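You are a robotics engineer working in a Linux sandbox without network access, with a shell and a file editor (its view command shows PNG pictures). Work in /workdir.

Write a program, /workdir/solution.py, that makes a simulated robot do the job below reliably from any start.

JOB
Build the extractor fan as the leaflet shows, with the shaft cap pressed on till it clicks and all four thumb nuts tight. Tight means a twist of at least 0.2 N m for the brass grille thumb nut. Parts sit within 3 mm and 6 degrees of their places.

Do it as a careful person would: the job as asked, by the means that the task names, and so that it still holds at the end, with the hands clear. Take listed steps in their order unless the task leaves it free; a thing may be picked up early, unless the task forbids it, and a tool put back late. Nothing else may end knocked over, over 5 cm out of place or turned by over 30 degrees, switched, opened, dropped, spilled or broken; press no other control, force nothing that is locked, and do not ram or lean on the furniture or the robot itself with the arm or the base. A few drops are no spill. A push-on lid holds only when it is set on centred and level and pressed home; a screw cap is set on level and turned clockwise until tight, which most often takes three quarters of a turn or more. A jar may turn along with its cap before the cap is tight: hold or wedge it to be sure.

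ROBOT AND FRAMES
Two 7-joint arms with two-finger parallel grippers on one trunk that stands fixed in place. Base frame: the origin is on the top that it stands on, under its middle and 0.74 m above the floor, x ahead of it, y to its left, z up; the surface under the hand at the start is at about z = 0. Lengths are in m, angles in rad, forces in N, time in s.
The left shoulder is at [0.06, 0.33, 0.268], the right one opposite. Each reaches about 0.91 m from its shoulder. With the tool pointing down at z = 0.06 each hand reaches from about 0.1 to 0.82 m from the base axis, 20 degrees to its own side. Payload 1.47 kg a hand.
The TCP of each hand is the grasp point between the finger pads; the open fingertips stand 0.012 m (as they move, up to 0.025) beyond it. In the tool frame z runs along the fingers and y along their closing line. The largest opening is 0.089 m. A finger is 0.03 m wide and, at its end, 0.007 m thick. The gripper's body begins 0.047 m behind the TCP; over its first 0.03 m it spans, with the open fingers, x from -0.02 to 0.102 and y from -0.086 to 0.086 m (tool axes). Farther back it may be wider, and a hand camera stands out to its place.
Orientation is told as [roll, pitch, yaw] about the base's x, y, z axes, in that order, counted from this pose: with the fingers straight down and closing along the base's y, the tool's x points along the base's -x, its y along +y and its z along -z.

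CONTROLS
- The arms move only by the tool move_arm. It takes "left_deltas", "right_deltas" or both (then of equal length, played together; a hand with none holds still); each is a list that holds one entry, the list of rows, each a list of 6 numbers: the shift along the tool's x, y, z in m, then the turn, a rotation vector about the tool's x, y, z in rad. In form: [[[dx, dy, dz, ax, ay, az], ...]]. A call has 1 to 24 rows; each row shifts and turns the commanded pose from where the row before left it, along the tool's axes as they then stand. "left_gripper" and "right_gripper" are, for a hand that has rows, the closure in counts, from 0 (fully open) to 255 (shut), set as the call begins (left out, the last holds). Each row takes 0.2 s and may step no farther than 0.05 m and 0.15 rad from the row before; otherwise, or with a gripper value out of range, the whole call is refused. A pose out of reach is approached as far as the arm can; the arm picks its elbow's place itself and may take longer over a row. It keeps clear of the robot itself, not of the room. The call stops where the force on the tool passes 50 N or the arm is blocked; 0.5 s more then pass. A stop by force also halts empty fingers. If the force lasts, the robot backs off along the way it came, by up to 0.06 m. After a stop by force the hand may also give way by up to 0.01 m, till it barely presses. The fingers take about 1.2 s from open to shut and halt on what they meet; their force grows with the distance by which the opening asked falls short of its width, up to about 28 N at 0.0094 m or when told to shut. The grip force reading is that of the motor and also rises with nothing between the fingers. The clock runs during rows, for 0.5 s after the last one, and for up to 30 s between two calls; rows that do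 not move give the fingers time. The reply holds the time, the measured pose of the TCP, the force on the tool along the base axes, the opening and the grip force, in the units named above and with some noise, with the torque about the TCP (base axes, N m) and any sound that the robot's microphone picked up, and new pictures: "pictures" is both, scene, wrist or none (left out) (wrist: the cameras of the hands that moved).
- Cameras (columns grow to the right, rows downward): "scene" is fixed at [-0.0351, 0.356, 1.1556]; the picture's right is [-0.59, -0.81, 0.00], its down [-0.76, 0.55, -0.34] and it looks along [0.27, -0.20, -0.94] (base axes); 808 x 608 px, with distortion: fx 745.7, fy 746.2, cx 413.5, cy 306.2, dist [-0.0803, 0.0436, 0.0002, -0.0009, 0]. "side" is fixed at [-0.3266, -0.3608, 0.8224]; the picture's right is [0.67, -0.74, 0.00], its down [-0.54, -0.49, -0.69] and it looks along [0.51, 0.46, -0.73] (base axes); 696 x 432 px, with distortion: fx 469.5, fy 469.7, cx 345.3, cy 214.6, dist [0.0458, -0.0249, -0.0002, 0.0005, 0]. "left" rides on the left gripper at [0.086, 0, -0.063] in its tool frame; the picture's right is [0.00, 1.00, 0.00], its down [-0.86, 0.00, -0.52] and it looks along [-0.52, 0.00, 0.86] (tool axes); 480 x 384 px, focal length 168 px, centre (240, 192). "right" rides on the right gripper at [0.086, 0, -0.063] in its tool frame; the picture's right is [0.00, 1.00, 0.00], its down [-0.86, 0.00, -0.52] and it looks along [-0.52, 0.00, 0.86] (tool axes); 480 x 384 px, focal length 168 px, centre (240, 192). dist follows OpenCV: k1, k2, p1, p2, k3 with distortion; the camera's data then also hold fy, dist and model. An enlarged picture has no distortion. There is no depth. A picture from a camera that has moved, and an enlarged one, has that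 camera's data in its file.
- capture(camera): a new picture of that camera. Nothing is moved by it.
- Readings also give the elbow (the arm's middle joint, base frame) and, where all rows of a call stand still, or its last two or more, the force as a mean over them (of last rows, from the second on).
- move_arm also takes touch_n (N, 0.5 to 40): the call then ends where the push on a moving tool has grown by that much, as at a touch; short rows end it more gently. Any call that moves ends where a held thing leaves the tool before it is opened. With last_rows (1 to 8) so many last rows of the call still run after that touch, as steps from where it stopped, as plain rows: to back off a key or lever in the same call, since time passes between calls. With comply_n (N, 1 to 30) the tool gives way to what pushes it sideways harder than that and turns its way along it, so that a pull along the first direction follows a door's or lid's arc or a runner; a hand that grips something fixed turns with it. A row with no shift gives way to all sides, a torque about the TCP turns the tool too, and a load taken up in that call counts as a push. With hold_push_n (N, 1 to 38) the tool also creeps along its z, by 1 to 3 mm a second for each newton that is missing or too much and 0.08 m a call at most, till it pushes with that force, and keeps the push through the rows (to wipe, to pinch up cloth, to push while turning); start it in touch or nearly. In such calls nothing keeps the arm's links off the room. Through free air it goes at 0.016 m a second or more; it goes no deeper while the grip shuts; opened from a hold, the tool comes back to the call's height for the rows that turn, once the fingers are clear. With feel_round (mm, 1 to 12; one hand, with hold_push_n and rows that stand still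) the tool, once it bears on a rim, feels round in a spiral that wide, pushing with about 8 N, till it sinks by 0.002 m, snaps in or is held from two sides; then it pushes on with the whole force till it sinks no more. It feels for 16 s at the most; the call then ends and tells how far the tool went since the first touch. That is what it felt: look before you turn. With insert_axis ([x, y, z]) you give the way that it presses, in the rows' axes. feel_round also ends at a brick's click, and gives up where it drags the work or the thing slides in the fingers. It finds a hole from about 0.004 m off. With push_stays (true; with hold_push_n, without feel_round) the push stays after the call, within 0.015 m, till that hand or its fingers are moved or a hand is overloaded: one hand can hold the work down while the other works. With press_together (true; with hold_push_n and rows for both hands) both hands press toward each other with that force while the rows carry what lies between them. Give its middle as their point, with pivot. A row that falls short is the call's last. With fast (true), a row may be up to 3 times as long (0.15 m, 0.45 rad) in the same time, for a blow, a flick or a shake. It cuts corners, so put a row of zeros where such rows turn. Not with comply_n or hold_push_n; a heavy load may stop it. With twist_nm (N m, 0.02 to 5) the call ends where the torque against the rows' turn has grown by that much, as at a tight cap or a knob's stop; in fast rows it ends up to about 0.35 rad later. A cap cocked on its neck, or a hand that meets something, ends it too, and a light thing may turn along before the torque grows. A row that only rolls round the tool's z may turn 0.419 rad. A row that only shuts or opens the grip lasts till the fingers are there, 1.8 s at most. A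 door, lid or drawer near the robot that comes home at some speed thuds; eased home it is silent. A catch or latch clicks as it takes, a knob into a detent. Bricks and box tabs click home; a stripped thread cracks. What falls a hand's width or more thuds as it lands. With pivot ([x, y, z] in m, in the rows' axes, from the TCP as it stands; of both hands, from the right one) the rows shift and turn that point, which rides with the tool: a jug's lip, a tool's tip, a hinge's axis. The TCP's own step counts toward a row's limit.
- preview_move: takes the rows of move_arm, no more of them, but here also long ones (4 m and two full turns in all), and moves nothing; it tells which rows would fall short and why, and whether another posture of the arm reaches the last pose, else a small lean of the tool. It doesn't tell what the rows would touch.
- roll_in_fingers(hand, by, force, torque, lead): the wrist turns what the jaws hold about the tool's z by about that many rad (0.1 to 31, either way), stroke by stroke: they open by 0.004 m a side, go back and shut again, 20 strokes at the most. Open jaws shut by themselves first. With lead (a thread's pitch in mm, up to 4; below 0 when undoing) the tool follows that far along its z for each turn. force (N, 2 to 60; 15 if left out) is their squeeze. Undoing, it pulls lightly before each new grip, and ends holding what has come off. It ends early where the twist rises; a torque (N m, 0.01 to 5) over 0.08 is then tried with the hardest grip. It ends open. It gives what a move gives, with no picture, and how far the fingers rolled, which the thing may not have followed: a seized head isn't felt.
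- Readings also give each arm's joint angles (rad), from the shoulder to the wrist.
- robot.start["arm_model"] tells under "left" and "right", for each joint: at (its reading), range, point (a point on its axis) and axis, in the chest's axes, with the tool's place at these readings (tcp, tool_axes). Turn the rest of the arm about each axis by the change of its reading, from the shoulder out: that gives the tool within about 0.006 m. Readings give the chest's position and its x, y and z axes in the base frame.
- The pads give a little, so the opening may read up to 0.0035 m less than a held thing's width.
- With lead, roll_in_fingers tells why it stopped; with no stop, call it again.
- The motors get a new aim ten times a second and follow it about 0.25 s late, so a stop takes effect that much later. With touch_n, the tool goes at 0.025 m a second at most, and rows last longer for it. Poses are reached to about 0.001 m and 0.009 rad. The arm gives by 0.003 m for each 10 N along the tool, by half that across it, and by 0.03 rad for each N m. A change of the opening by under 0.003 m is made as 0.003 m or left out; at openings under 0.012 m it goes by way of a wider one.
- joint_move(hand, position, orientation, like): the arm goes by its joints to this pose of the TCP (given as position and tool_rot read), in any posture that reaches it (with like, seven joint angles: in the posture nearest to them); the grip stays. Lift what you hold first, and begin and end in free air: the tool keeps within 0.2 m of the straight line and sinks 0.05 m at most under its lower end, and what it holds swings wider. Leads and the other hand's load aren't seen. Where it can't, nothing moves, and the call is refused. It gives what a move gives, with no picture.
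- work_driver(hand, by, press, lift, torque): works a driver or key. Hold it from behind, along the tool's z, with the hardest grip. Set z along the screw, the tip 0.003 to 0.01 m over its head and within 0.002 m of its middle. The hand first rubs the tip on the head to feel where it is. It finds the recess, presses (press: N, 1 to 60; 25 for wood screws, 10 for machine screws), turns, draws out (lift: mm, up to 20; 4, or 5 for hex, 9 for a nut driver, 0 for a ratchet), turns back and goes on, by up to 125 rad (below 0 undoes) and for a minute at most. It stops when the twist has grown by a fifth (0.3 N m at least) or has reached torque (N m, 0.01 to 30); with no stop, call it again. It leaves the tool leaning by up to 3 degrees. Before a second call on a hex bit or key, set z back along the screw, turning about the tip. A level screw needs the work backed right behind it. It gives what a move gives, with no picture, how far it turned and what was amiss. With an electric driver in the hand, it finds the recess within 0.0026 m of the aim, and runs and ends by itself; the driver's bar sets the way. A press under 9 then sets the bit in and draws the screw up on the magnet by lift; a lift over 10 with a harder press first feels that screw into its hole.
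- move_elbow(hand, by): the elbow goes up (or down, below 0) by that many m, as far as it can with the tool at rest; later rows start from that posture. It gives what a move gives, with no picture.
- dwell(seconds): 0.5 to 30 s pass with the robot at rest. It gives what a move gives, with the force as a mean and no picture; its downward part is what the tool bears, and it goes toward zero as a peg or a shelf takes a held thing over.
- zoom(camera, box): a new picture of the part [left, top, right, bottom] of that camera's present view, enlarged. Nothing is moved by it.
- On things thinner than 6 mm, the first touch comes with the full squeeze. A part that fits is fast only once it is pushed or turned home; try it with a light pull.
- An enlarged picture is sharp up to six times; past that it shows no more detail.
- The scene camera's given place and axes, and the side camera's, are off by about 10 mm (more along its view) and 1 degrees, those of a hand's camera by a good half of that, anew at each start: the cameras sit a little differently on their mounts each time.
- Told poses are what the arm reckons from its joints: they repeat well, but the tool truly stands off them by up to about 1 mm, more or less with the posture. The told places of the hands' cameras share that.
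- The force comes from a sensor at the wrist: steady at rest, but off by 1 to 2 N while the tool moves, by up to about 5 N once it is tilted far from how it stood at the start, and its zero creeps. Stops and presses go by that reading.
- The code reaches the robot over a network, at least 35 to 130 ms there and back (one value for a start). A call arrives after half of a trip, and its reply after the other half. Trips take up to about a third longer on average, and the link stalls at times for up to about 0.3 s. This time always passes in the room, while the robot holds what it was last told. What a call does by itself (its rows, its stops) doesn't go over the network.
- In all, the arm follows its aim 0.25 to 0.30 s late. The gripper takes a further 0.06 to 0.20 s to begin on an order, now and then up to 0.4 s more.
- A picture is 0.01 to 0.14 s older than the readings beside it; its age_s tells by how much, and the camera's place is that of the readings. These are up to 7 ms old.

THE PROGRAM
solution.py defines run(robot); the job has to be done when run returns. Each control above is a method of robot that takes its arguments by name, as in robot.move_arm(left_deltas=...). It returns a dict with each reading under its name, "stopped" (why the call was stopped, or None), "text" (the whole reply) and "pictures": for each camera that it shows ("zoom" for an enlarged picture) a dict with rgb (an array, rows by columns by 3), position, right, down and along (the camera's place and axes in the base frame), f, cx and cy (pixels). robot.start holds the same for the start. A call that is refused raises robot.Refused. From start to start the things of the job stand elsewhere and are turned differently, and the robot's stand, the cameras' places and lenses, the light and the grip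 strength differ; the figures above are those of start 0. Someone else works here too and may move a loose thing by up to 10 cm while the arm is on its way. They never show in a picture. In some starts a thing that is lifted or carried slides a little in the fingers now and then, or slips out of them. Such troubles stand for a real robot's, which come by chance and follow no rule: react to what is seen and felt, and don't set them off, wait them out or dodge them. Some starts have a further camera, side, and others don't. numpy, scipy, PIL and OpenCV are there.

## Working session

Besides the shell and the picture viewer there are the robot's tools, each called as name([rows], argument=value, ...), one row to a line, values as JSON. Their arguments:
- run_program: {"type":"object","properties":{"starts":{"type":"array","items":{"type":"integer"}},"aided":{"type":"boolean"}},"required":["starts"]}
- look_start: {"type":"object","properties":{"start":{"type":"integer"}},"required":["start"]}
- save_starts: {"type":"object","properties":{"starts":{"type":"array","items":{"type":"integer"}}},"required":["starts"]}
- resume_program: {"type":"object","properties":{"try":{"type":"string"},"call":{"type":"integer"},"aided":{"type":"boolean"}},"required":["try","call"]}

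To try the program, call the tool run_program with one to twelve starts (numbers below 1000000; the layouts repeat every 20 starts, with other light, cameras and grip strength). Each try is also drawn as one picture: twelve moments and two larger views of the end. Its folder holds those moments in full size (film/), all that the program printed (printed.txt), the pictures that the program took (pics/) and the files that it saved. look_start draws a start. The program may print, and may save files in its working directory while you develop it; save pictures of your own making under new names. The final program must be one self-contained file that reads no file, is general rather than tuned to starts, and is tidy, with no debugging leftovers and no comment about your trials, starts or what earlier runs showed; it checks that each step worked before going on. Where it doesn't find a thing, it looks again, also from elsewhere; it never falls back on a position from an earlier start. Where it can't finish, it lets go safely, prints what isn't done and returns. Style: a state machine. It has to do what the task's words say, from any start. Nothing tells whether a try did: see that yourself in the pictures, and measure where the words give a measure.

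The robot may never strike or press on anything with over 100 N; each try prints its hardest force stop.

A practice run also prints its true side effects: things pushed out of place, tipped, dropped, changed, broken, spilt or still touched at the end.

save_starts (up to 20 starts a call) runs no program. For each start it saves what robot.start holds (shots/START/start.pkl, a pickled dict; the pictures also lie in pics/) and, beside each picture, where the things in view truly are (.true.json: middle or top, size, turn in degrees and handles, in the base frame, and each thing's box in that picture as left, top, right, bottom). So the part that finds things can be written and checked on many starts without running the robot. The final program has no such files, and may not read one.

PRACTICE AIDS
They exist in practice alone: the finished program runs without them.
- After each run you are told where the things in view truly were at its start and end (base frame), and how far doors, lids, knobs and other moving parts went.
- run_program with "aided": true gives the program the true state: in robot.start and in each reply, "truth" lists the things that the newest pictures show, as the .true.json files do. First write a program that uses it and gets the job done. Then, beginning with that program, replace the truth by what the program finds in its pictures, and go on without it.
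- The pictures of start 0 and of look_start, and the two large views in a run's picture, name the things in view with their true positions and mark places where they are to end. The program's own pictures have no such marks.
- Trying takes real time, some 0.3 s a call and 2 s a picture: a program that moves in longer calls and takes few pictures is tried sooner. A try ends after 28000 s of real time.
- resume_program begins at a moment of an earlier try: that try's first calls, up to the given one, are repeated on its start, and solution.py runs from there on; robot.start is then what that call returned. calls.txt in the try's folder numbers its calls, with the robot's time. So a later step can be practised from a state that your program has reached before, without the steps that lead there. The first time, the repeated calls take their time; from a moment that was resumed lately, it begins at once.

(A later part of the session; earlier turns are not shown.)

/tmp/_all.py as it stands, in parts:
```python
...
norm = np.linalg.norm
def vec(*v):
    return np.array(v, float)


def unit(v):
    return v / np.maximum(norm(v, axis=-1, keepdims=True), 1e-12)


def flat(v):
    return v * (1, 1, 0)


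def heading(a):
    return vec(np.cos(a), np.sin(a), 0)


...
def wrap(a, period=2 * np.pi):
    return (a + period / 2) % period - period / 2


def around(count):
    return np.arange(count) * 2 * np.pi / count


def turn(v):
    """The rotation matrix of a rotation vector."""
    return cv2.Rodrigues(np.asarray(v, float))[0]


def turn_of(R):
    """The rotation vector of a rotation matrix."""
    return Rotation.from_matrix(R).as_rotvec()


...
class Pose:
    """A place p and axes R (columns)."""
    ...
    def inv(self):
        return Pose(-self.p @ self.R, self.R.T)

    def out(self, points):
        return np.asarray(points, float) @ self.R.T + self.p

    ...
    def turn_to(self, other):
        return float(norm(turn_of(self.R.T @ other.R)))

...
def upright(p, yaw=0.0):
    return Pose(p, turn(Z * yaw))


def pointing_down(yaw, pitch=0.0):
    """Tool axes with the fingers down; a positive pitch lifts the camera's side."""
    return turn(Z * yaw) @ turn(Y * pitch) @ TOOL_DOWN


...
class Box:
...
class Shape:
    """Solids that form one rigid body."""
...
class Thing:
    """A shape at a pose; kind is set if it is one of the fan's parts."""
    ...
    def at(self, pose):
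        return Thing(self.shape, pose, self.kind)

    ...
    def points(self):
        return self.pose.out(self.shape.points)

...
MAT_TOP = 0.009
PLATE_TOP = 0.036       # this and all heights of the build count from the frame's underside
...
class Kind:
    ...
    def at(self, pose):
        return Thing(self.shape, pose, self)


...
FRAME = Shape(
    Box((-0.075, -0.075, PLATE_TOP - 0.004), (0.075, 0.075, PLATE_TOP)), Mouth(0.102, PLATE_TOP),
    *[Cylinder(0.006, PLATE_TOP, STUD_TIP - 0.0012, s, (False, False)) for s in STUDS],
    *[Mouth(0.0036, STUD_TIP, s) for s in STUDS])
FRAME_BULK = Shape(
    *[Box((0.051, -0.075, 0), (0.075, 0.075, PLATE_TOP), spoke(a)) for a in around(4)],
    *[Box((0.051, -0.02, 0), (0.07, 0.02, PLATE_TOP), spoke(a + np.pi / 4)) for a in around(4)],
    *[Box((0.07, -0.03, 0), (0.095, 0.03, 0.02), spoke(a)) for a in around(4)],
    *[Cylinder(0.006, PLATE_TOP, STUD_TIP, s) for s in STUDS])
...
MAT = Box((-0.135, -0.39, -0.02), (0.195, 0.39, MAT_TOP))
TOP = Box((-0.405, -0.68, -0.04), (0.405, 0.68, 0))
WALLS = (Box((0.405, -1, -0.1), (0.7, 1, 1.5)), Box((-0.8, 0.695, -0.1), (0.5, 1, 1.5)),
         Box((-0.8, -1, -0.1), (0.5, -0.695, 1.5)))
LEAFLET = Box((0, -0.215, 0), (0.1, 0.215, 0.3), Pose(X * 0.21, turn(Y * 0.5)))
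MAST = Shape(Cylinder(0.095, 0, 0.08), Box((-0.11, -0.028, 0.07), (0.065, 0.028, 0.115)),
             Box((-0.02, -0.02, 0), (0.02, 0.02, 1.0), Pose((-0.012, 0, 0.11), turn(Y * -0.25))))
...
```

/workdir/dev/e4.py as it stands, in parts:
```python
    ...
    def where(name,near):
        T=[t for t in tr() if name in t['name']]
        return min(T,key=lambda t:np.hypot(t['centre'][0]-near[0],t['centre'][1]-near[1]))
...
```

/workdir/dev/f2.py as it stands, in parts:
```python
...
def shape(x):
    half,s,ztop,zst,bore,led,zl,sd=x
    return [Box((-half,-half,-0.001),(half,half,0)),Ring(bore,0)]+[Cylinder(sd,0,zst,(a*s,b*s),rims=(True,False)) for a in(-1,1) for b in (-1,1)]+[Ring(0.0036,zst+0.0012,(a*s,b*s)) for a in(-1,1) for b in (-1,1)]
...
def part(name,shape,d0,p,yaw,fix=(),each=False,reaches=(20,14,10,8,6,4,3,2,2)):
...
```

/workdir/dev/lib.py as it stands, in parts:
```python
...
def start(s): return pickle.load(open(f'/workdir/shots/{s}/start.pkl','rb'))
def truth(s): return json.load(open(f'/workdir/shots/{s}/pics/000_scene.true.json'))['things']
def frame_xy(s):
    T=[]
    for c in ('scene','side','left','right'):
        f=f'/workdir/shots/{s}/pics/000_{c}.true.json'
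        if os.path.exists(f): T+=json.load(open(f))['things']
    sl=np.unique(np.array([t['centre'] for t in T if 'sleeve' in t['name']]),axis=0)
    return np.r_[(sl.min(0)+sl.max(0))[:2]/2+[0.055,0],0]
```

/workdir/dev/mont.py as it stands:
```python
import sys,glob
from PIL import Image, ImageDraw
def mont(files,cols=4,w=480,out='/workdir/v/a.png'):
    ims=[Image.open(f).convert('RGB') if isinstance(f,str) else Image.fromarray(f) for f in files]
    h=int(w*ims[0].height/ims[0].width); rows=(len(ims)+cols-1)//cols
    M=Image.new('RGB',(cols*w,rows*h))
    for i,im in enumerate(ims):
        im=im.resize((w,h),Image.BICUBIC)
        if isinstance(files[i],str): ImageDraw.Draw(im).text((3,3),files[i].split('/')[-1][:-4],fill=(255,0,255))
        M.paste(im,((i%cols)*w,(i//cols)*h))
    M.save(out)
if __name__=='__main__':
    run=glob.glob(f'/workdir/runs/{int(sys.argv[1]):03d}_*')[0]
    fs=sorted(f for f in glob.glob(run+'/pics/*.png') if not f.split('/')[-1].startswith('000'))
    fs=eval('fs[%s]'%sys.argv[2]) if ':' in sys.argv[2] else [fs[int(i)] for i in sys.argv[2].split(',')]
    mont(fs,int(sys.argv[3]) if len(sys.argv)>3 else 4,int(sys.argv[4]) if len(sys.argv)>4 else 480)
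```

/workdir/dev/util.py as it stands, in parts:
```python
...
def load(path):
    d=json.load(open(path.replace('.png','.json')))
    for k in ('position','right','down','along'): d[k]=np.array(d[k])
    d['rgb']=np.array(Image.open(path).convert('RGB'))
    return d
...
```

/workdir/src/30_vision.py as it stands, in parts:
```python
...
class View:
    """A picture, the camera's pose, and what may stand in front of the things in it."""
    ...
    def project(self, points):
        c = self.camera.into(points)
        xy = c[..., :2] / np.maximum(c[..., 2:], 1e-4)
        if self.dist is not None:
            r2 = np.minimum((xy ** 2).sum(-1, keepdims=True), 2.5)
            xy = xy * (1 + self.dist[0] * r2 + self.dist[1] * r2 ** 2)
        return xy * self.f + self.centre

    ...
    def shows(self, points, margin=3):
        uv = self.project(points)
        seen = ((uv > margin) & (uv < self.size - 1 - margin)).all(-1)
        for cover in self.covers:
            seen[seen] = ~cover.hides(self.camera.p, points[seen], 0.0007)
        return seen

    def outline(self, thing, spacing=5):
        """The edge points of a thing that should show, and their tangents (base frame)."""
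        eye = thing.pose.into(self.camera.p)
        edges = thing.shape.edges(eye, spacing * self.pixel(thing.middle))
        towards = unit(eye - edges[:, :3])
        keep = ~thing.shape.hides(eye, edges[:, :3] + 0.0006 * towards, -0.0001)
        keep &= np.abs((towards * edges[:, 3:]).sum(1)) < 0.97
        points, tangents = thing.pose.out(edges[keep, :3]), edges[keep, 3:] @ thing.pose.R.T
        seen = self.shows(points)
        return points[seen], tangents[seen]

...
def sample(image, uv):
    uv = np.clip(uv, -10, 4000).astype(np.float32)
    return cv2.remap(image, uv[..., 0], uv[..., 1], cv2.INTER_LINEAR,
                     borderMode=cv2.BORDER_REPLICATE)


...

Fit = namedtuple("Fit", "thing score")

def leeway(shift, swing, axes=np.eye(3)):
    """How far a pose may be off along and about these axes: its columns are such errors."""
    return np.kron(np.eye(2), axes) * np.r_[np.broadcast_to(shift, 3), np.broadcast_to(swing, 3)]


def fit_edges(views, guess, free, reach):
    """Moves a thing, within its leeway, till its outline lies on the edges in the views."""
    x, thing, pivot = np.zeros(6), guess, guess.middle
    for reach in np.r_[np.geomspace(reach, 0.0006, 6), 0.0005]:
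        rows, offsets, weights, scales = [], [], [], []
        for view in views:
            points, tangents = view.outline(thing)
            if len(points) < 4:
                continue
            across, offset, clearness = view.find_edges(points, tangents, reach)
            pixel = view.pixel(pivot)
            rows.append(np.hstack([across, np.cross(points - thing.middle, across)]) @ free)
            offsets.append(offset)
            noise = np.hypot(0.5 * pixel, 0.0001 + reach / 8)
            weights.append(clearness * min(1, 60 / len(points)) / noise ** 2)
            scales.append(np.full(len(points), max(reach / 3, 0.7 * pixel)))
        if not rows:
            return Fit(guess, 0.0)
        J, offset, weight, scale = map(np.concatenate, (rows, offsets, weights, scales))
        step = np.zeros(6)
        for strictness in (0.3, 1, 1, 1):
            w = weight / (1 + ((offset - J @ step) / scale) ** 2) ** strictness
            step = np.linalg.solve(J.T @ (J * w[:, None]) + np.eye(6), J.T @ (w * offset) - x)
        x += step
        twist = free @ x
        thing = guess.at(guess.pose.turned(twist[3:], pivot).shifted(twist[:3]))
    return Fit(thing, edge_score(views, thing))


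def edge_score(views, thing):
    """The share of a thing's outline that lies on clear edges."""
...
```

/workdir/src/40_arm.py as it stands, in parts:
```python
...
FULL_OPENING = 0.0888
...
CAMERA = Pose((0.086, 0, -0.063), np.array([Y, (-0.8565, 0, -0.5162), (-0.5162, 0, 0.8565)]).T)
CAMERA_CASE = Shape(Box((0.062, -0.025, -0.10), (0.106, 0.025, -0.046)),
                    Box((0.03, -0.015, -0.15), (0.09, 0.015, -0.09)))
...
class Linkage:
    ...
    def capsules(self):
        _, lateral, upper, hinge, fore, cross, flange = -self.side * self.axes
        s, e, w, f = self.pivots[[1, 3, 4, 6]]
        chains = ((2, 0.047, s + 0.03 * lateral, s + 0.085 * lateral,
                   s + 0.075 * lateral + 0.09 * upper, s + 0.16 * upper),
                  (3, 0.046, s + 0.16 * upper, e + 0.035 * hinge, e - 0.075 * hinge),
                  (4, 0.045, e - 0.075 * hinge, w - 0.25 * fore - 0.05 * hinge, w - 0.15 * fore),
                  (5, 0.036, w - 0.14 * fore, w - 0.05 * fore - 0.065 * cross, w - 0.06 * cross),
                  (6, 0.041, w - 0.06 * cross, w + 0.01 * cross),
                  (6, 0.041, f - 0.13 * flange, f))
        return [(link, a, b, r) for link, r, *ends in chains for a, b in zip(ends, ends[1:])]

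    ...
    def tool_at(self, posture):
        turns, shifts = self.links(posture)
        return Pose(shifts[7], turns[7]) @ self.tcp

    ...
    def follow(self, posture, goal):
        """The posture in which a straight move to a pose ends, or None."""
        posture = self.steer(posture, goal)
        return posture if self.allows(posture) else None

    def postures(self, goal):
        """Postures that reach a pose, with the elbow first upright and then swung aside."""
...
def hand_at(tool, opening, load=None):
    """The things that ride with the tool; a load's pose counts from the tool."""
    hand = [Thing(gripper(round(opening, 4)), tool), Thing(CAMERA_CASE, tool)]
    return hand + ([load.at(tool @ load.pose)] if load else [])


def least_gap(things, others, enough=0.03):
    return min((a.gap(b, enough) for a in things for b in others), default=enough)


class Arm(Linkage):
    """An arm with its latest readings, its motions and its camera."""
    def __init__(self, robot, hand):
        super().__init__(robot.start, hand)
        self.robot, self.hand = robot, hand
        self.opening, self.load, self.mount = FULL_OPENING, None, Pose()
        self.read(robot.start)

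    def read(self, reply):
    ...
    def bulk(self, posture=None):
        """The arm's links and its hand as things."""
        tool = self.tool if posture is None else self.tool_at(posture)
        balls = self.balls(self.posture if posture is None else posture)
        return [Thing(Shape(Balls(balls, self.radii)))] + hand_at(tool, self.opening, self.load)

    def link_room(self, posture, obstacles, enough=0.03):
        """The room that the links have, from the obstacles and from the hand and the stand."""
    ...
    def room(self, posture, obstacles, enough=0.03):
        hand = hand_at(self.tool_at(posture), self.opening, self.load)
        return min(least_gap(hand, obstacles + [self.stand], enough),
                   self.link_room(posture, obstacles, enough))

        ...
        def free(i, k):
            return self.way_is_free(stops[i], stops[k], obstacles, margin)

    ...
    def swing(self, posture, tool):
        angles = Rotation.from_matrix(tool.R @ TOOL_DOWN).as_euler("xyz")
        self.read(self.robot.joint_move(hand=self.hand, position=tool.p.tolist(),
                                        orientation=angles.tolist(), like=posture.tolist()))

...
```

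View /workdir/v/a.png

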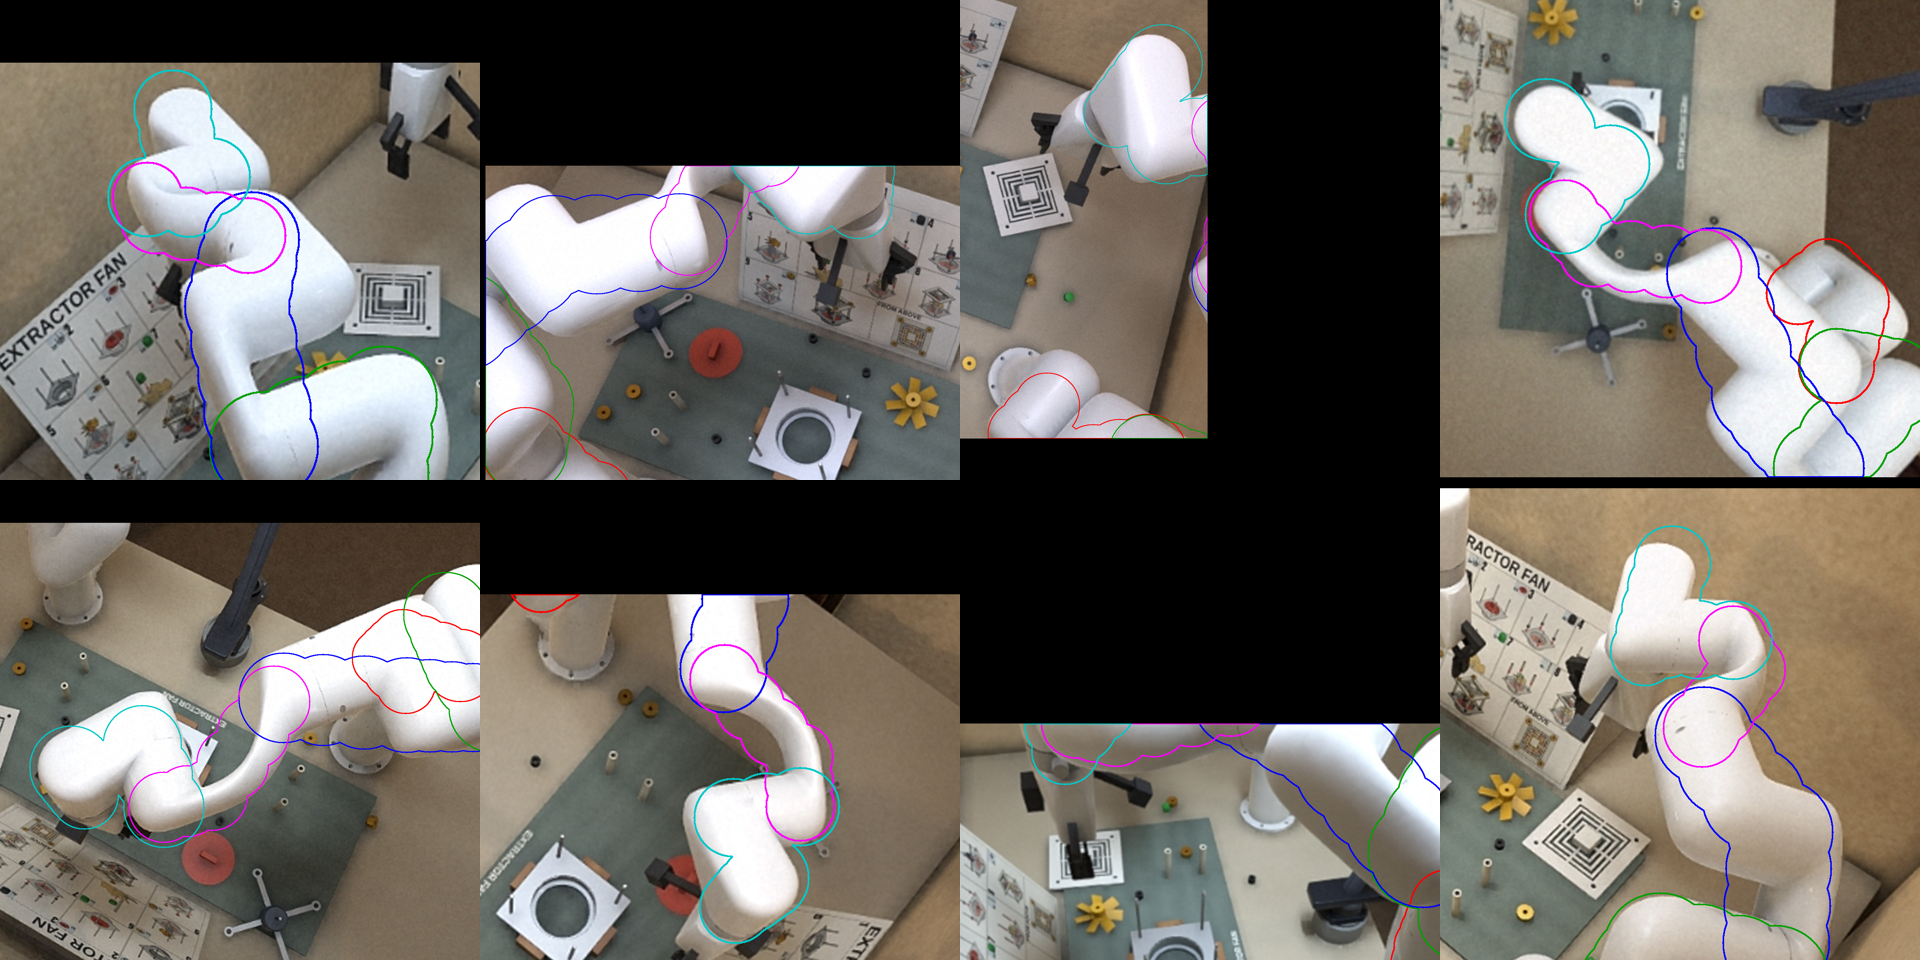

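```bash
cd /workdir && python3 - <<'E'
s=open('src/40_arm.py').read()
old=s[s.index('        chains = ('):s.index('        return [(link, a, b, r)')]
new='''        knee = w - 0.245 * fore
        chains = ((2, 0.048, s + 0.03 * lateral, s + 0.09 * lateral,
                   s + 0.08 * lateral + 0.09 * upper, s + 0.16 * upper),
                  (3, 0.047, s + 0.16 * upper, e + 0.035 * hinge, e - 0.08 * hinge),
                  (4, 0.045, e - 0.08 * hinge, knee - 0.07 * hinge, knee, w - 0.16 * fore),
                  (5, 0.035, w - 0.14 * fore, w - 0.06 * fore - 0.06 * cross, w - 0.06 * cross),
                  (6, 0.041, w - 0.05 * cross, w + 0.01 * cross, f - 0.12 * flange, f))
'''
open('src/40_arm.py','w').write(s.replace(old,new))
s=open('src/30_vision.py').read()
s=s.replace('Fit = namedtuple("Fit", "thing score")','Fit = namedtuple("Fit", "thing score spread")')
s=s.replace('''            return Fit(guess, 0.0)
''','''            return Fit(guess, 0.0, free @ free.T)
''').replace('''            step = np.linalg.solve(J.T @ (J * w[:, None]) + np.eye(6), J.T @ (w * offset) - x)
''','''            spread = np.linalg.inv(J.T @ (J * w[:, None]) + np.eye(6))
            step = spread @ (J.T @ (w * offset) - x)
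''').replace('return Fit(thing, edge_score(views, thing))','return Fit(thing, edge_score(views, thing), free @ spread @ free.T)')
s+='''

def find_frame(view):
    """Searches a whole picture for the frame's plate and bore, and fits the best guesses."""
    cell, level = 0.003, MAT_TOP + PLATE_TOP
    grid = np.stack(np.meshgrid(np.arange(0, 0.75, cell), np.arange(-0.6, 0.6, cell), [level],
                                indexing="ij"), -1)[:, :, 0]
    seen = view.shows(grid.reshape(-1, 3)).reshape(grid.shape[:2])
    grey = cv2.GaussianBlur(np.log(sample(view.tone, view.project(grid)).sum(2) + 30), (0, 0), 1.3)
    dx, dy = np.gradient(grey)
    lie = (dx + 1j * dy) ** 2 / (dx ** 2 + dy ** 2 + 0.04 ** 2) * seen
    guesses = []
    for yaw in np.radians(np.arange(-40, 50, 10)):
        edges = np.vstack([e for solid in FRAME.solids[:2] for e in solid.edges(None, cell)])
        edges = edges[edges[:, 2] > PLATE_TOP - 0.001].reshape(-1, 3) @ turn(Z * yaw).T
        stencil = np.zeros((75, 75), complex)
        stencil[tuple(np.round(edges[::2, :2].T / cell).astype(int) + 37)] = \\
            -(edges[1::2, 0] + 1j * edges[1::2, 1]) ** 2
        match = sum(cv2.filter2D(part(lie), -1, part(stencil)) for part in (np.real, np.imag))
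        for peak in np.argwhere(match == cv2.dilate(match, np.ones((21, 21)))):
            guesses.append((match[tuple(peak)], grid[tuple(peak)] - Z * PLATE_TOP, yaw))
    guesses.sort(key=lambda guess: -guess[0])
    fits = [fit_edges([view], Thing(FRAME, upright(p, yaw)), leeway(0.015, (0.02, 0.02, 0.1)), 0.007)
            for _, p, yaw in guesses[:6]]
    return max(fits, key=lambda fit: fit.score * min(1, view.share_shown(fit.thing) / 0.7))


def calibrate(sightings, mount):
    """The camera's true mount and the frame's pose, from (view, fit of the frame) pairs."""
    slack = leeway(0.0004, 0.0015) ** 2
    first = sightings[0][1].thing.pose

    def unpack(x):
        return mount @ Pose(x[:3], turn(x[3:6])), upright((x[6], x[7], MAT_TOP), x[8])

    def misses(x):
        mounted, frame = unpack(x)
        found = [x[:6] / 0.02]
        for view, fit in sightings:
            seen = fit.thing.at(view.camera @ (view.told @ mounted).inv() @ frame)
            miss = np.r_[seen.middle - fit.thing.middle, turn_of(seen.pose.R @ fit.thing.pose.R.T)]
            found.append(np.linalg.solve(np.linalg.cholesky(fit.spread + slack), miss))
        return np.concatenate(found)

    result = least_squares(misses, np.r_[np.zeros(6), first.p[:2], first.yaw], loss="soft_l1")
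    return (*unpack(result.x), float(np.sqrt(np.mean(result.fun ** 2))))
'''
s=s.replace('''    def outline(self''','''    def share_shown(self, thing):
        return self.shows(thing.points[::1 + len(thing.points) // 150]).mean()

    def outline(self''')
open('src/30_vision.py','w').write(s)
E
cat > /tmp/m.py <<'E'
exec(open('/workdir/dev/lib.py').read())
class Fake:
    def __init__(s,n): s.start=start(n)
for n in range(20):
    r=Fake(n); arms=[Arm(r,h) for h in('left','right')]; out=''
    for c in ('scene','side','left','right'):
        cov=[Thing(MAST)]+[a.stand for a in arms]+[t for a in arms for i,t in enumerate(a.bulk()) if a.hand!=c or i==1]
        v=View(r.start['pictures'][c],covers=cov); t=time.time(); f=find_frame(v)
        out+=' | %s %.2f %.2f %s %.1f'%(c,f.score,v.share_shown(f.thing),((f.thing.pose.p-frame_xy(n)-Z*0.009)*1000).round().astype(int),np.degrees(f.thing.pose.yaw))
    print(n,out,round(time.time()-t,1))
L=pickle.load(open('runs/004_start3/log.pkl','rb'))
S=[]
for p,R,pic in L:
    v=View(pic,covers=hand_at(Pose(p,R),FULL_OPENING)[:1]); f=find_frame(v); print(p,f.score,f.thing.pose.p,f.thing.pose.yaw,np.sqrt(np.diag(f.spread))*1000)
    if f.score>0.5: S.append((v,f))
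m,F,e=calibrate(S,Pose()); print(m.p,turn_of(m.R),F.p,F.yaw,e)
for v,f in S: print((v.told@m@v.camera.inv()@f.thing.pose).p)
E
python3 /tmp/m.py
```

```text
0  | scene 0.90 1.00 [-5 -6  2] -0.3 | side 0.84 1.00 [-2 -7 -9] -0.2 | left 0.90 0.92 [ -2  -1 -12] 0.2 | right 0.85 0.67 [5 6 5] -0.5 0.3
1  | scene 0.85 1.00 [21 -9  3] -0.5 | side 0.84 0.96 [10  6 -7] -0.1 | left 0.85 1.00 [  3 -10   0] -0.0 | right 0.84 1.00 [ 1  0 -4] -0.3 0.3
2  | scene 0.86 1.00 [-5  3  4] -0.1 | side 0.58 0.92 [ 124 -375  -25] -20.7 | left 0.86 1.00 [-7 -1 -3] 0.0 | right 0.81 0.55 [ -3   1 -10] 0.0 0.3
3  | scene 0.87 1.00 [-23 -10  -9] -0.2 | side 0.89 1.00 [ -1   2 -17] 0.2 | left 0.78 0.49 [  1  -5 -12] -0.1 | right 0.83 0.53 [  5  -1 -10] 0.1 0.5
4  | scene 0.90 1.00 [ 3 -9  4] -0.0 | side 0.85 1.00 [ 9  0 -3] 0.4 | left 0.88 0.63 [2 3 2] -0.1 | right 0.85 1.00 [-1 -4 -2] 0.1 0.3
5  | scene 0.87 1.00 [ 2  0 -8] 0.0 | side 0.87 1.00 [-1  2  9] -0.4 | left 0.93 1.00 [-3  6 -2] 0.0 | right 0.86 0.96 [-1  1  0] 0.4 0.3
6  | scene 0.90 1.00 [ 2 -9 12] 0.0 | side 0.83 1.00 [-1 15 -6] 0.4 | left 0.89 0.86 [-8 -1  4] 0.4 | right 0.82 0.49 [ 6  1 -3] 0.1 0.3
7  | scene 0.82 1.00 [ 5 26  7] 0.5 | side 0.62 1.00 [ 200 -326  -34] 27.5 | left 0.88 1.00 [8 0 0] -0.5 | right 0.86 0.56 [-3 -6  6] 0.9 0.5
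8  | scene 0.90 1.00 [  7  -6 -25] 0.2 | side 0.65 1.00 [ 176 -326  -32] -37.2 | left 0.89 0.57 [12  2 -3] 0.3 | right 0.81 0.96 [ 5 -4  8] -0.4 0.3
9  | scene 0.87 1.00 [-3  4  0] 0.3 | side 0.51 1.00 [ 109 -325   -1] 31.5 | left 0.87 0.45 [-2  4 -3] 0.1 | right 0.83 0.51 [-2 -1  3] 0.4 0.3
10  | scene 0.86 1.00 [-8 -9 11] -0.7 | side 0.86 1.00 [9 3 5] 0.8 | left 0.91 1.00 [ 2 -2 -8] -0.0 | right 0.63 1.00 [ 142 -358  -23] 29.6 0.5
11  | scene 0.89 1.00 [ 5 15 16] 0.2 | side 0.65 1.00 [ 132 -357  -23] 14.9 | left 0.86 0.48 [-3  0  7] 0.3 | right 0.85 0.60 [-12   6  13] 0.6 0.3
12  | scene 0.88 1.00 [-6 -6 -6] 0.1 | side 0.89 1.00 [ -3 -10 -10] 0.1 | left 0.89 1.00 [-5 -4  2] -0.1 | right 0.80 0.61 [ 7  1 -8] 0.2 0.3
13  | scene 0.91 1.00 [ 8 -3  1] 0.7 | side 0.85 1.00 [  1  -7 -13] 0.2 | left 0.89 0.50 [0 2 0] 0.3 | right 0.87 0.96 [ 0 -1  7] -0.3 0.3
14  | scene 0.80 1.00 [-8 20 -3] -0.2 | side 0.86 1.00 [-9  8  1] -0.6 | left 0.93 1.00 [-13   3   7] 0.4 | right 0.87 0.79 [  0  -3 -13] 0.1 0.3
15  | scene 0.90 1.00 [-12   3  -6] -0.4 | side 0.91 1.00 [ 10 -19 -10] 0.4 | left 0.86 0.67 [-8  2 -3] 0.1 | right 0.86 0.96 [8 0 3] -0.6 0.3
16  | scene 0.86 1.00 [  4  -6 -10] -0.6 | side 0.85 1.00 [  0 -17   4] 0.3 | left 0.90 1.00 [-8 -5  5] 0.6 | right 0.86 0.93 [-9 -5 10] 0.3 0.3
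17  | scene 0.90 1.00 [15  6  0] 0.1 | side 0.87 1.00 [ 17  10 -11] 0.6 | left 0.95 1.00 [2 3 3] -0.1 | right 0.87 0.79 [-7  2  6] 0.0 0.3
18  | scene 0.92 1.00 [  4   7 -15] -0.1 | side 0.84 1.00 [11  5 -2] 0.2 | left 0.87 1.00 [4 9 7] 0.5 | right 0.84 0.75 [  5   2 -11] 0.2 0.3
19  | scene 0.90 0.88 [23 18 -6] -0.3 | side 0.87 1.00 [  6 -12  10] 0.2 | left 0.89 1.00 [-6  3 13] 0.1 | right 0.82 0.96 [ 7  3 -7] -0.8 0.3
[ 0.3102 -0.0403  0.2198] 0.8610507417972151 [ 0.3344 -0.04   -0.0063] 0.0018038978128966576 [0.1222 0.0969 0.2536 1.8323 1.9178 1.4329]
[ 0.31   -0.0395  0.2197] 0.8662442939940787 [ 0.3301 -0.0448 -0.0063] 0.00267616568386265 [0.1071 0.1102 0.2585 1.7984 2.0266 1.4882]
[ 0.3097 -0.0399  0.22  ] 0.9104957489915781 [ 0.3301 -0.0356 -0.0059] 0.0016323614575082933 [0.0809 0.1151 0.241  1.7685 1.6533 1.292 ]
[ 0.3099 -0.0396  0.2202] 0.8750803507088527 [ 0.3255 -0.0403 -0.0063] 0.0017320716595654012 [0.1189 0.0937 0.2498 1.7735 1.8793 1.431 ]
[0.2599 0.0097 0.2403] 0.5569984087119499 [0.2848 0.5928 0.0103] 0.21665249360230276 [0.6172 3.4766 1.1982 7.4594 6.6944 5.4439]
[0.3596 0.0097 0.2402] 0.6860359226121663 [ 0.3375 -0.0395 -0.005 ] -0.001695828657708233 [0.2084 0.2176 0.3688 3.0531 3.0391 2.5503]
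[ 0.2497 -0.0996  0.2198] 0.80719843476941 [ 0.3297 -0.0461 -0.0063] 0.005567911202320095 [0.1292 0.1309 0.3251 2.342  2.1714 1.1752]
[ 0.3099 -0.0403  0.2401] 0.8968505658402401 [ 0.3346 -0.0404 -0.0057] 0.0010832432956575163 [0.1961 0.1833 0.4507 3.0799 3.2218 2.4167]
[ 0.3099 -0.0402  0.24  ] 0.8785126971281922 [ 0.3345 -0.0405 -0.0057] 0.0007131025276079094 [0.1981 0.1843 0.455  3.1119 3.2942 2.4113]
[ 0.3099 -0.0403  0.24  ] 0.8558456977970159 [ 0.3346 -0.0405 -0.0058] 0.0010160264956097411 [0.2075 0.1869 0.4804 3.1748 3.4562 2.4383]
[ 0.3099 -0.0403  0.2399] 0.8762465359943102 [ 0.3346 -0.0404 -0.0058] 0.0011062226342099404 [0.1973 0.1841 0.457  3.1081 3.2732 2.4205]
[ 0.3099 -0.0403  0.2399] 0.8965613723821726 [ 0.3346 -0.0404 -0.0056] 0.0010100222475359058 [0.1932 0.1825 0.4463 3.0592 3.1928 2.3912]
[ 0.3099 -0.0403  0.2399] 0.8995598118870094 [ 0.3346 -0.0404 -0.0056] 0.0007830102303409443 [0.1928 0.1826 0.447  3.0692 3.1863 2.4045]
[ 0.0021  0.0067 -0.0131] [-0.0041  0.006   0.0079] [ 0.3301 -0.0402  0.009 ] -0.0018642204246792891 46.00110594429486
[ 0.33   -0.04    0.0086]
[ 0.3302 -0.0404  0.0088]
[ 0.3301 -0.0402  0.0091]
[ 0.33   -0.0404  0.0089]
[0.2857 0.5857 0.021 ]
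[ 0.3302 -0.0401  0.0082]
[ 0.3303 -0.0404  0.0086]
[ 0.3299 -0.0403  0.0091]
[ 0.3299 -0.0403  0.0091]
[ 0.33   -0.0403  0.0091]
[ 0.33   -0.0403  0.0091]
[ 0.33   -0.0403  0.0092]
[ 0.33   -0.0403  0.0092]
```

```bash
cd /workdir
cat > dev/mk.sh <<'E'
#!/bin/bash
cd /workdir; python3 - "$@" <<'P'
import glob,sys
fs=sorted(glob.glob('src/*.py'))+sys.argv[1:]
s='\n\n'.join(open(f).read() for f in fs)
compile(s,'solution.py','exec'); open('solution.py','w').write(s)
P
E
chmod +x dev/mk.sh
cat > src/45_cell.py <<'E'
# ---------------------------------------------------------------- the bench and getting about on it

class Setback(Exception):
    """A step did not work out."""


class Bench:
    """What is known to be where."""

    def __init__(self):
        self.frame = None
        self.floor = [Thing(Shape(Box((0.15, -1, -0.04), (1, 1, 0.16))))]
        self.fixtures = [Thing(MAST)]
        self.loose = []
        self.fitted = []        # their poses count from the frame

    def lay_out(self, frame):
        self.frame = upright(flat(frame.p) + Z * MAT_TOP, wrap(frame.yaw, np.pi / 2))
        self.origin = upright(flat(frame.p), self.frame.yaw)
        self.floor = [Thing(Shape(solid), self.origin) for solid in (MAT, TOP)]
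        self.fixtures = [Thing(MAST)] + [Thing(Shape(solid), self.origin)
                                         for solid in (LEAFLET, *WALLS)]

    def fan(self):
        if self.frame is None:
            return []
        return [Thing(FRAME_BULK, self.frame)] + [t.at(self.frame @ t.pose) for t in self.fitted]

    def obstacles(self, but=None):
        loose = [thing for thing in self.loose if thing is not but]
        return self.floor + self.fixtures + self.fan() + loose


class Cell:
    """Both arms on the bench. One moves at a time, and the other makes way for it."""

    def __init__(self, robot):
        self.robot, self.bench = robot, Bench()
        self.arms = [Arm(robot, "left"), Arm(robot, "right")]
        self.active = self.arms[0]

    def other(self, arm):
        return self.arms[self.arms[0] is arm]

    def obstacles(self, arm, but=None):
        """What an arm has to keep clear of, even once the other has made way."""
        return self.bench.obstacles(but) + [self.other(arm).stand]

    def reach(self, arm, tools, obstacles, margin=0.0):
        """Postures along a run of straight moves that leave the links room, or None."""
        for posture in arm.postures(tools[0]):
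            run = []
            for tool in tools:
                posture = arm.follow(posture, tool)
                if posture is None or arm.link_room(posture, obstacles) < margin:
                    break
                run.append(posture)
            else:
                return run
        return None

    def travel(self, arm, posture, tool):
        route = arm.route(posture, self.obstacles(arm) + self.other(arm).bulk())
        for stop in route or ():
            arm.swing(stop, tool if stop is route[-1] else arm.tool_at(stop))
            if arm.stopped:
                raise Setback(f"the {arm.hand} arm was stopped on its way")
        return route is not None

    def parkings(self, arm):
        """Resting places for an arm with their postures, the farthest from the fan first."""
        fan = self.bench.frame.p if self.bench.frame else 0.3 * X
        spots = [arm.shoulder + Z * rise + out * heading(bearing * arm.side)
                 for bearing in np.arange(-1.0, 1.7, 0.33) for out, rise in ((0.3, 0.08), (0.24, 0.2))]
        for spot in sorted(spots, key=lambda p: norm(p - arm.tool.p) / 5 - min(norm(flat(p - fan)), 0.5)):
            away = flat(spot - arm.shoulder)
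            tool = Pose(spot, pointing_down(np.arctan2(-away[1], -away[0])))
            run = self.reach(arm, [tool], self.obstacles(arm), 0.015)
            if run and arm.room(run[0], self.obstacles(arm)) > 0.015:
                yield run[0], tool

    def go(self, arm, run, tool):
        """Takes an arm to the first posture of a run, with the other arm clear of all of it."""
        idle = self.other(arm)
        self.active = arm
        swept = [thing for posture in run for thing in arm.bulk(posture)]
        if least_gap(swept, idle.bulk(), 0.06) > 0.05 and self.travel(arm, run[0], tool):
            return
        for posture, parked in self.parkings(idle):
            if (least_gap(swept, idle.bulk(posture), 0.06) > 0.05
                    and arm.route(run[0], self.obstacles(arm) + idle.bulk(posture))
                    and self.travel(idle, posture, parked) and self.travel(arm, run[0], tool)):
                return
        raise Setback(f"no free way for the {arm.hand} arm")

    def covers(self, but=None, looking=None):
        """What may hide things from a camera; looking is the arm that bears the camera."""
        covers = self.bench.fixtures + self.bench.fan() + self.bench.loose
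        for arm in self.arms:
            covers += [arm.stand] + [thing for thing in arm.bulk()
                                     if arm is not looking or thing.shape is not CAMERA_CASE]
        return [thing for thing in covers if thing is not but]

    def view(self, arm, point=None, radius=None):
        return View(arm.picture(point, radius), arm.mount, self.covers(looking=arm), arm.gains)

    def visit(self, point, distance, shunned=()):
        """Brings a hand to where its camera sees a point, but not to a shunned pose."""
        def cost(choice):
            arm, tool, pitch = choice
            return (2 * pitch + 0.15 * arm.tool.turn_to(tool) + 0.3 * (arm is not self.active)
                    + 3 * abs(norm(flat(tool.p - arm.shoulder)) - 0.35))

        choices = [(arm, Pose(point - distance * axes[:, 2], axes), pitch)
                   for arm in self.arms for pitch in (0, 0.4, 0.8) for yaw in around(12)
                   for axes in [pointing_down(yaw, pitch)]]
        for arm, tool, _ in sorted(choices, key=cost):
            eye, obstacles = (tool @ CAMERA).p, self.obstacles(arm)
            sight = point + np.linspace(0.03, distance, 20)[:, None] * unit(eye - point)
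            if (any(norm(eye - (pose @ CAMERA).p) < 0.08 for pose in shunned)
                    or min(thing.room(sight) for thing in obstacles + [arm.stand]) < 0.004
                    or least_gap(hand_at(tool, arm.opening), obstacles + [arm.stand]) < 0.02):
                continue
            run = self.reach(arm, [tool], obstacles, 0.005)
            if run and arm.bulk(run[0])[0].room(sight) > 0.01:
                self.go(arm, run, tool)
                return arm
        return None

    def locate_frame(self):
        """Finds the frame roughly, in the first pictures or else in new ones."""
        def views():
            for name, picture in self.robot.start["pictures"].items():
                arm = next((arm for arm in self.arms if arm.hand == name), None)
                yield View(picture, covers=self.covers(looking=arm))
            for y in (0.0, 0.2, -0.2):
                arm = self.visit(vec(0.3, y, 0.17), 0.17)
                if arm:
                    yield self.view(arm)
                yield View(self.robot.capture(camera="scene")["pictures"]["scene"],
                           covers=self.covers())

        for view in views():
            fit = find_frame(view)
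            if fit.score > FRAME_SCORE and view.share_shown(fit.thing) > 0.5:
                return self.bench.lay_out(fit.thing.pose)
        raise Setback("the fan's frame is nowhere to be seen")

    def calibrate(self, arm):
        """Looks at the frame from all sides to learn where the hand's camera truly sits."""
        frame, sightings = self.bench.frame, []
        plans = []
        for i, yaw in enumerate(around(6)):
            tool = Pose(frame.p + Z * (0.21, 0.26)[i % 2] + 0.02 * heading(yaw), pointing_down(yaw))
            run = self.reach(arm, [tool], self.obstacles(arm))
            if run and arm.room(run[0], self.obstacles(arm)) > 0.005:
                plans.append((run, tool))
        towards = -np.sign(arm.posture[6])
        for run, tool in sorted(plans, key=lambda plan: towards * plan[0][0][6]):
            self.go(arm, run, tool)
            view = self.view(arm, frame.p + Z * PLATE_TOP, 0.12)
            view.covers = [cover for cover in view.covers if cover.shape is not FRAME_BULK]
            fit = find_frame(view)
            if fit.score > FRAME_SCORE and norm(fit.thing.pose.p - frame.p) < 0.08:
                sightings.append((view, fit))
        if len(sightings) < 3:
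            raise Setback(f"the {arm.hand} camera does not show the frame")
        mount, frame, miss = calibrate(sightings, arm.mount)
        if miss > 2.5:
            raise Setback(f"the {arm.hand} camera's pictures of the frame disagree")
        arm.mount = mount
        self.bench.lay_out(frame)
        return sightings, miss
E
sed -i 's/self.opening, self.load, self.mount = FULL_OPENING, None, Pose()/self.opening, self.load = FULL_OPENING, None\n        self.mount, self.gains = Pose(), np.ones(3)/' src/40_arm.py
sed -i 's/^Fit = namedtuple("Fit", "thing score spread")/Fit = namedtuple("Fit", "thing score spread")\nFRAME_SCORE = 0.73/' src/30_vision.py
cat > dev/collect.py <<'E'
import pickle, time
def run(robot):
    t0=time.time(); c=Cell(robot); log=[]; truth={}
    def note(tag,arm,pic):
        log.append(dict(tag=tag,hand=arm.hand,pic=pic,arms=[(a.tool.p,a.tool.R,a.posture,a.opening) for a in c.arms]))
    def tr(cam):
        for t in robot.capture(camera=cam).get('truth',[]): truth[(t['name'],tuple(t['centre']))]=t
    c.locate_frame(); print('frame',c.bench.frame.p)
    for arm in c.arms:
        S,miss=c.calibrate(arm); print(arm.hand,len(S),miss,arm.mount.p,turn_of(arm.mount.R),c.bench.frame.p,c.bench.frame.yaw,time.time()-t0)
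        note('frame',arm,arm.picture())
    F=c.bench.origin
    for x,y in ((0.08,-0.3),(-0.15,-0.25),(0.05,0),(-0.15,0.1),(0.08,0.3),(-0.1,0.35)):
        arm=c.visit(F.out((x,y,0)),0.25)
        print('survey',x,y,arm and (arm.hand,arm.tool.p,arm.posture),time.time()-t0)
        if not arm: continue
        note('wide',arm,arm.picture()); 
    tr('scene'); tr('left'); tr('right')
    for t in robot.start['truth']: 
        if not any(k[0]==t['name'] and norm(vec(*k[1])-t['centre'])<0.005 for k in truth): print('start only',t)
    T=sorted(truth.values(),key=lambda t:-t['centre'][1]); seen={}
    for t in T:
        if 'frame' in t['name']: continue
        seen[t['name']]=seen.get(t['name'],0)+1
        if 'sleeve' in t['name'] and seen[t['name']] in (2,3): continue
        p=vec(*t['centre']); r=max(t['size'])*0.5+0.012
        for d in ((0.25,0.12) if t['tilt']>3 or seen[t['name']]==1 else (0.12,)):
            arm=c.visit(p,d+(0.03 if t['size'][2]>0.05 else 0))
            if not arm: print('no vantage',t,d); continue
            note('part',arm,arm.picture(p,r)); log[-1]['truth']=t
            if d>0.2: note('wide',arm,arm.picture())
    tr('scene')
    pickle.dump(dict(start={k:v for k,v in robot.start.items() if k!='pictures'},log=log,truth=T,truth_end=list(truth.values()),mounts=[(a.mount.p,a.mount.R) for a in c.arms],frame=(c.bench.frame.p,c.bench.frame.yaw)),open('log.pkl','wb'))
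    print('done',time.time()-t0)
E
cat > dev/fake.py <<'E'
class FakeRobot:
    """kinematic stand-in for testing the planner"""
    class Refused(Exception): pass
    def __init__(s,n):
        s.start=start(n); s.state=dict(s.start); s.state['stopped']=None; s.moves=[]
    def joint_move(s,hand,position,orientation,like):
        s.state.update({hand+'_position':position,hand+'_tool_rot':orientation,hand+'_joint angles':like}); s.moves.append((hand,np.round(position,2))); return s.state
E
cat > /tmp/m.py <<'E'
exec(open('/workdir/dev/lib.py').read()); exec(open('/workdir/dev/fake.py').read())
for n in range(20):
    t0=time.time(); r=FakeRobot(n); c=Cell(r); c.bench.lay_out(Pose(frame_xy(n))); frame=c.bench.frame; out=[]
    for arm in c.arms:
        plans=[]
        for i, yaw in enumerate(around(6)):
            tool = Pose(frame.p + Z * (0.21, 0.26)[i % 2] + 0.02 * heading(yaw), pointing_down(yaw))
            run = c.reach(arm, [tool], c.obstacles(arm))
            if run and arm.room(run[0], c.obstacles(arm)) > 0.005: plans.append((run, tool))
        out.append(len(plans))
        for run,tool in sorted(plans,key=lambda p:p[0][0][6]): c.go(arm,run,tool)
    out.append(len(r.moves))
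    for x,y in ((0.08,-0.3),(-0.15,-0.25),(0.05,0),(-0.15,0.1),(0.08,0.3),(-0.1,0.35)):
        try: arm=c.visit(c.bench.origin.out((x,y,0)),0.25); out.append(arm and arm.hand[0])
        except Setback as e: out.append(str(e))
    for t in truth(n):
        try: arm=c.visit(vec(*t['centre']),0.12); out.append(arm and arm.hand[0].upper())
        except Setback as e: out.append(str(e))
    print(n,*out,len(r.moves),round(time.time()-t0,1))
E
python3 /tmp/m.py
```

```text
0 6 6 14 r no free way for the right arm l l l l L L no free way for the left arm R L L L L L L L L no free way for the left arm L L L 39 12.2
1 6 6 14 r no free way for the right arm l l l l L L no free way for the left arm R L L L L L L L L no free way for the left arm L L no free way for the left arm 34 13.4
2 6 6 13 r r r no free way for the right arm l l L L R R L L no free way for the right arm L R R no free way for the right arm R R no free way for the right arm L R 34 3.2
3 5 6 12 r r r r l l L L R R R L L L R R R R R no free way for the right arm no free way for the right arm R 32 2.6
4 6 6 13 r r r no free way for the right arm l l L L R R L L no free way for the right arm L R R R R R L L R 36 2.8
5 6 6 16 r r l l l l L L L R L L no free way for the right arm L L R R R R L L R 41 3.1
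6 6 6 15 r l l no free way for the right arm l l L L L R L L L L R R R R R L L R 43 4.0
7 5 6 12 r r r r l l L L R R R L no free way for the right arm R R R R R R no free way for the right arm L R 38 3.1
8 6 6 15 r l l no free way for the right arm l l L L L R L L no free way for the right arm no free way for the right arm R R no free way for the right arm R R L L no free way for the left arm 34 4.0
9 6 6 15 r l l no free way for the right arm l l L L L R L L R no free way for the right arm R R R R R L L R 42 5.6
10 6 6 13 r r r no free way for the right arm l l L L R R L L R L R R R R R L L R 38 3.0
11 6 5 12 r r r no free way for the right arm l l L L R R L L no free way for the right arm no free way for the right arm R R R R R L L R 31 3.1
12 6 6 15 r r l l l l L L L R L L no free way for the right arm L L R R R R L L R 41 3.7
13 6 5 12 r r r no free way for the right arm l l L L R R L L L L L R R R R L no free way for the right arm no free way for the left arm 33 3.6
14 6 6 16 r r l l l l L L L R L L L L R R R R R L L R 40 3.3
15 6 6 13 r r r no free way for the right arm l l L L R R R L no free way for the right arm L L R R R R L L R 37 3.8
16 6 6 14 r r l l l l L L L R L L L L L R R R no free way for the left arm L L R 42 3.7
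17 6 6 15 r r l l l l L L L R L L L L L L L L L L L no free way for the left arm 45 4.0
18 6 6 16 r r l l l l L L L R L L L L L R R R R L L R 43 3.3
19 6 6 13 r r r no free way for the right arm l l L L R R L L no free way for the right arm L L R R R R no free way for the right arm L R 36 3.4
```

```bash
cd /workdir && python3 - <<'E'
s=open('src/45_cell.py').read()
old=s[s.index('    def parkings(self'):s.index('    def covers(self')]
new='''    def parkings(self, arm):
        """Resting places for an arm with their postures: near to it, and far from the fan."""
        fan = self.bench.frame.p if self.bench.frame else 0.3 * X
        spots = [arm.shoulder + Z * rise + out * heading(bearing)
                 for bearing in np.arange(-1.75, 1.8, 0.35) for out, rise in ((0.3, 0.08), (0.22, 0.2))]
        spots.sort(key=lambda p: norm(p - arm.tool.p) / 5 - min(norm(flat(p - fan)), 0.5))
        for spot in spots:
            back = arm.shoulder - spot
            tool = Pose(spot, pointing_down(np.arctan2(back[1], back[0]) + np.pi))
            for posture in arm.postures(tool):
                if arm.room(posture, self.obstacles(arm)) > 0.012:
                    yield posture, tool

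    def go(self, arm, run, tool):
        """Takes an arm to the first posture of a run, with the other arm clear of all of it."""
        idle = self.other(arm)
        swept = [thing for posture in run for thing in arm.bulk(posture)]
        if least_gap(swept, idle.bulk(), 0.05) > 0.04 and self.travel(arm, run[0], tool):
            return True
        clear = (parking for parking in self.parkings(idle)
                 if least_gap(swept, idle.bulk(parking[0]), 0.05) > 0.04)
        for posture, parked in itertools.islice(clear, 4):
            if (arm.route(run[0], self.obstacles(arm) + idle.bulk(posture))
                    and self.travel(idle, posture, parked) and self.travel(arm, run[0], tool)):
                return True
        return False

'''
s=s.replace(old,new)
s=s.replace('''        for stop in route or ():
''','''        for stop in route or ():
            self.active = arm
''')
s=s.replace('''            if run and arm.bulk(run[0])[0].room(sight) > 0.01:
                self.go(arm, run, tool)
''','''            if run and arm.bulk(run[0])[0].room(sight) > 0.01 and self.go(arm, run, tool):
''')
s=s.replace('''            self.go(arm, run, tool)
            view = self.view(arm, frame.p''','''            if not self.go(arm, run, tool):
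                continue
            view = self.view(arm, frame.p''')
s=s.replace('''                    or least_gap(hand_at(tool, arm.opening), obstacles + [arm.stand]) < 0.02):''','''                    or least_gap(hand, obstacles + [arm.stand]) < 0.02
                    or least_gap(hand, [self.other(arm).stand], 0.09) < 0.08):''').replace('''            eye, obstacles = (tool @ CAMERA).p, self.obstacles(arm)
''','''            eye, hand, obstacles = (tool @ CAMERA).p, hand_at(tool, arm.opening), self.obstacles(arm)
''')
open('src/45_cell.py','w').write(s)
E
python3 - <<'E'
exec(open('/workdir/dev/lib.py').read()); exec(open('/workdir/dev/fake.py').read())
r=FakeRobot(0); c=Cell(r); c.bench.lay_out(Pose(frame_xy(0)))
for a in c.arms:
    for q,t in list(c.parkings(a))[:8]: print(a.hand,t.p,q)
E
sed -i 's/try: arm=c.visit/try: t1=time.time(); arm=c.visit/; s/out.append(arm and arm.hand\[0\]\(.*\))$/out.append((arm and arm.hand[0]\1) if time.time()-t1<1.5 else "%s(%.0f)"%(arm and arm.hand,time.time()-t1))/' /tmp/m.py; python3 /tmp/m.py
```

```text
left [0.0066 0.6252 0.3482] [-0.5144 -0.964  -0.7     2.1878 -0.5683  1.7542 -2.4697]
left [0.1111 0.6256 0.3482] [-2.6342 -0.9632  0.7     2.1879  0.5679  1.7536  2.4711]
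left [0.1111 0.6256 0.3482] [-0.1644 -0.964  -0.7     2.1878 -0.5683  1.7542 -2.4697]
left [0.2093 0.5902 0.3482] [-2.2842 -0.9632  0.7     2.1879  0.5679  1.7536  2.4711]
left [0.2093 0.5902 0.3482] [ 0.1856 -0.964  -0.7     2.1878 -0.5683  1.7542 -2.4697]
left [0.2895 0.5233 0.3482] [-1.9342 -0.9632  0.7     2.1879  0.5679  1.7536  2.4711]
left [0.2895 0.5233 0.3482] [ 0.5356 -0.964  -0.7     2.1878 -0.5683  1.7542 -2.4697]
left [0.3419 0.4329 0.3482] [-1.5842 -0.9632  0.7     2.1879  0.5679  1.7536  2.4711]
right [ 0.3599 -0.33    0.3482] [-1.2351 -0.9634  0.7     2.1876  0.5682  1.754   2.4701]
right [ 0.3417 -0.2271  0.3482] [-0.8851 -0.9634  0.7     2.1876  0.5682  1.754   2.4701]
right [ 0.2894 -0.1367  0.3482] [-0.5351 -0.9634  0.7     2.1876  0.5682  1.754   2.4701]
right [ 0.2092 -0.0698  0.3482] [-0.1851 -0.9634  0.7     2.1876  0.5682  1.754   2.4701]
right [ 0.1109 -0.0344  0.3482] [ 0.1649 -0.9634  0.7     2.1876  0.5682  1.754   2.4701]
0 6 6 14 r left(51) l l l l L L left(3) R L L L L L L L L R L L L 46 56.8
1 6 6 14 r left(53) l l l l L L left(7) R L L L L L L L L right(5) L L L 44 69.3
2 6 6 13 r r r r l l L L R R L L L L R R L R R L L R 39 4.7
3 5 6 13 r r r r l l L L R R R L L L R R R R R L L R 36 2.9
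4 6 6 13 r r r r l l L L R R L L L L R R R R R L L R 40 3.7
5 6 6 15 r r l l l l L L L R L L L L L R R R R L L R 42 3.5
6 6 6 17 r r l l l l L L L R L L L L R R R R R L L R 45 5.4
7 5 6 13 r r r r l l L L R R R L R R R R R R R L L R 41 3.0
8 6 6 17 r r l l l l L L L R L L L L R R L L R L L left(2) 55 8.8
9 6 6 17 r r l l l l L L L R L L L L L L L L R L L R 48 6.7
10 6 6 13 r r r r l l L L R R L L R L L R R R R L L R 43 3.8
11 6 5 13 r r r r l l L L R R L L L L R R R R R L left(17) R 38 20.4
12 6 6 15 r r l l l l L L L R L L L L L R R R R L L R 42 3.6
13 6 5 13 r r r r l l L L R R L L L L L R R R R L L R 39 3.9
14 6 6 15 r r l l l l L L L R L L L L R R R R R L L R 38 3.2
15 6 6 13 r r r r l l L L R R R L L L L R R R R L L R 43 5.0
16 6 6 14 r r l l l l L L L R L L L L L R R R R L L R 43 3.5
17 6 6 13 r r l l l l L L L R L L L L L L R R R L L right(2) 45 6.7
18 6 6 15 r r l l l l L L L R L L L L L R R R R L L R 41 3.3
19 6 6 13 r r r r l l L L R R L L L L L R R R R L L R 43 4.5
```

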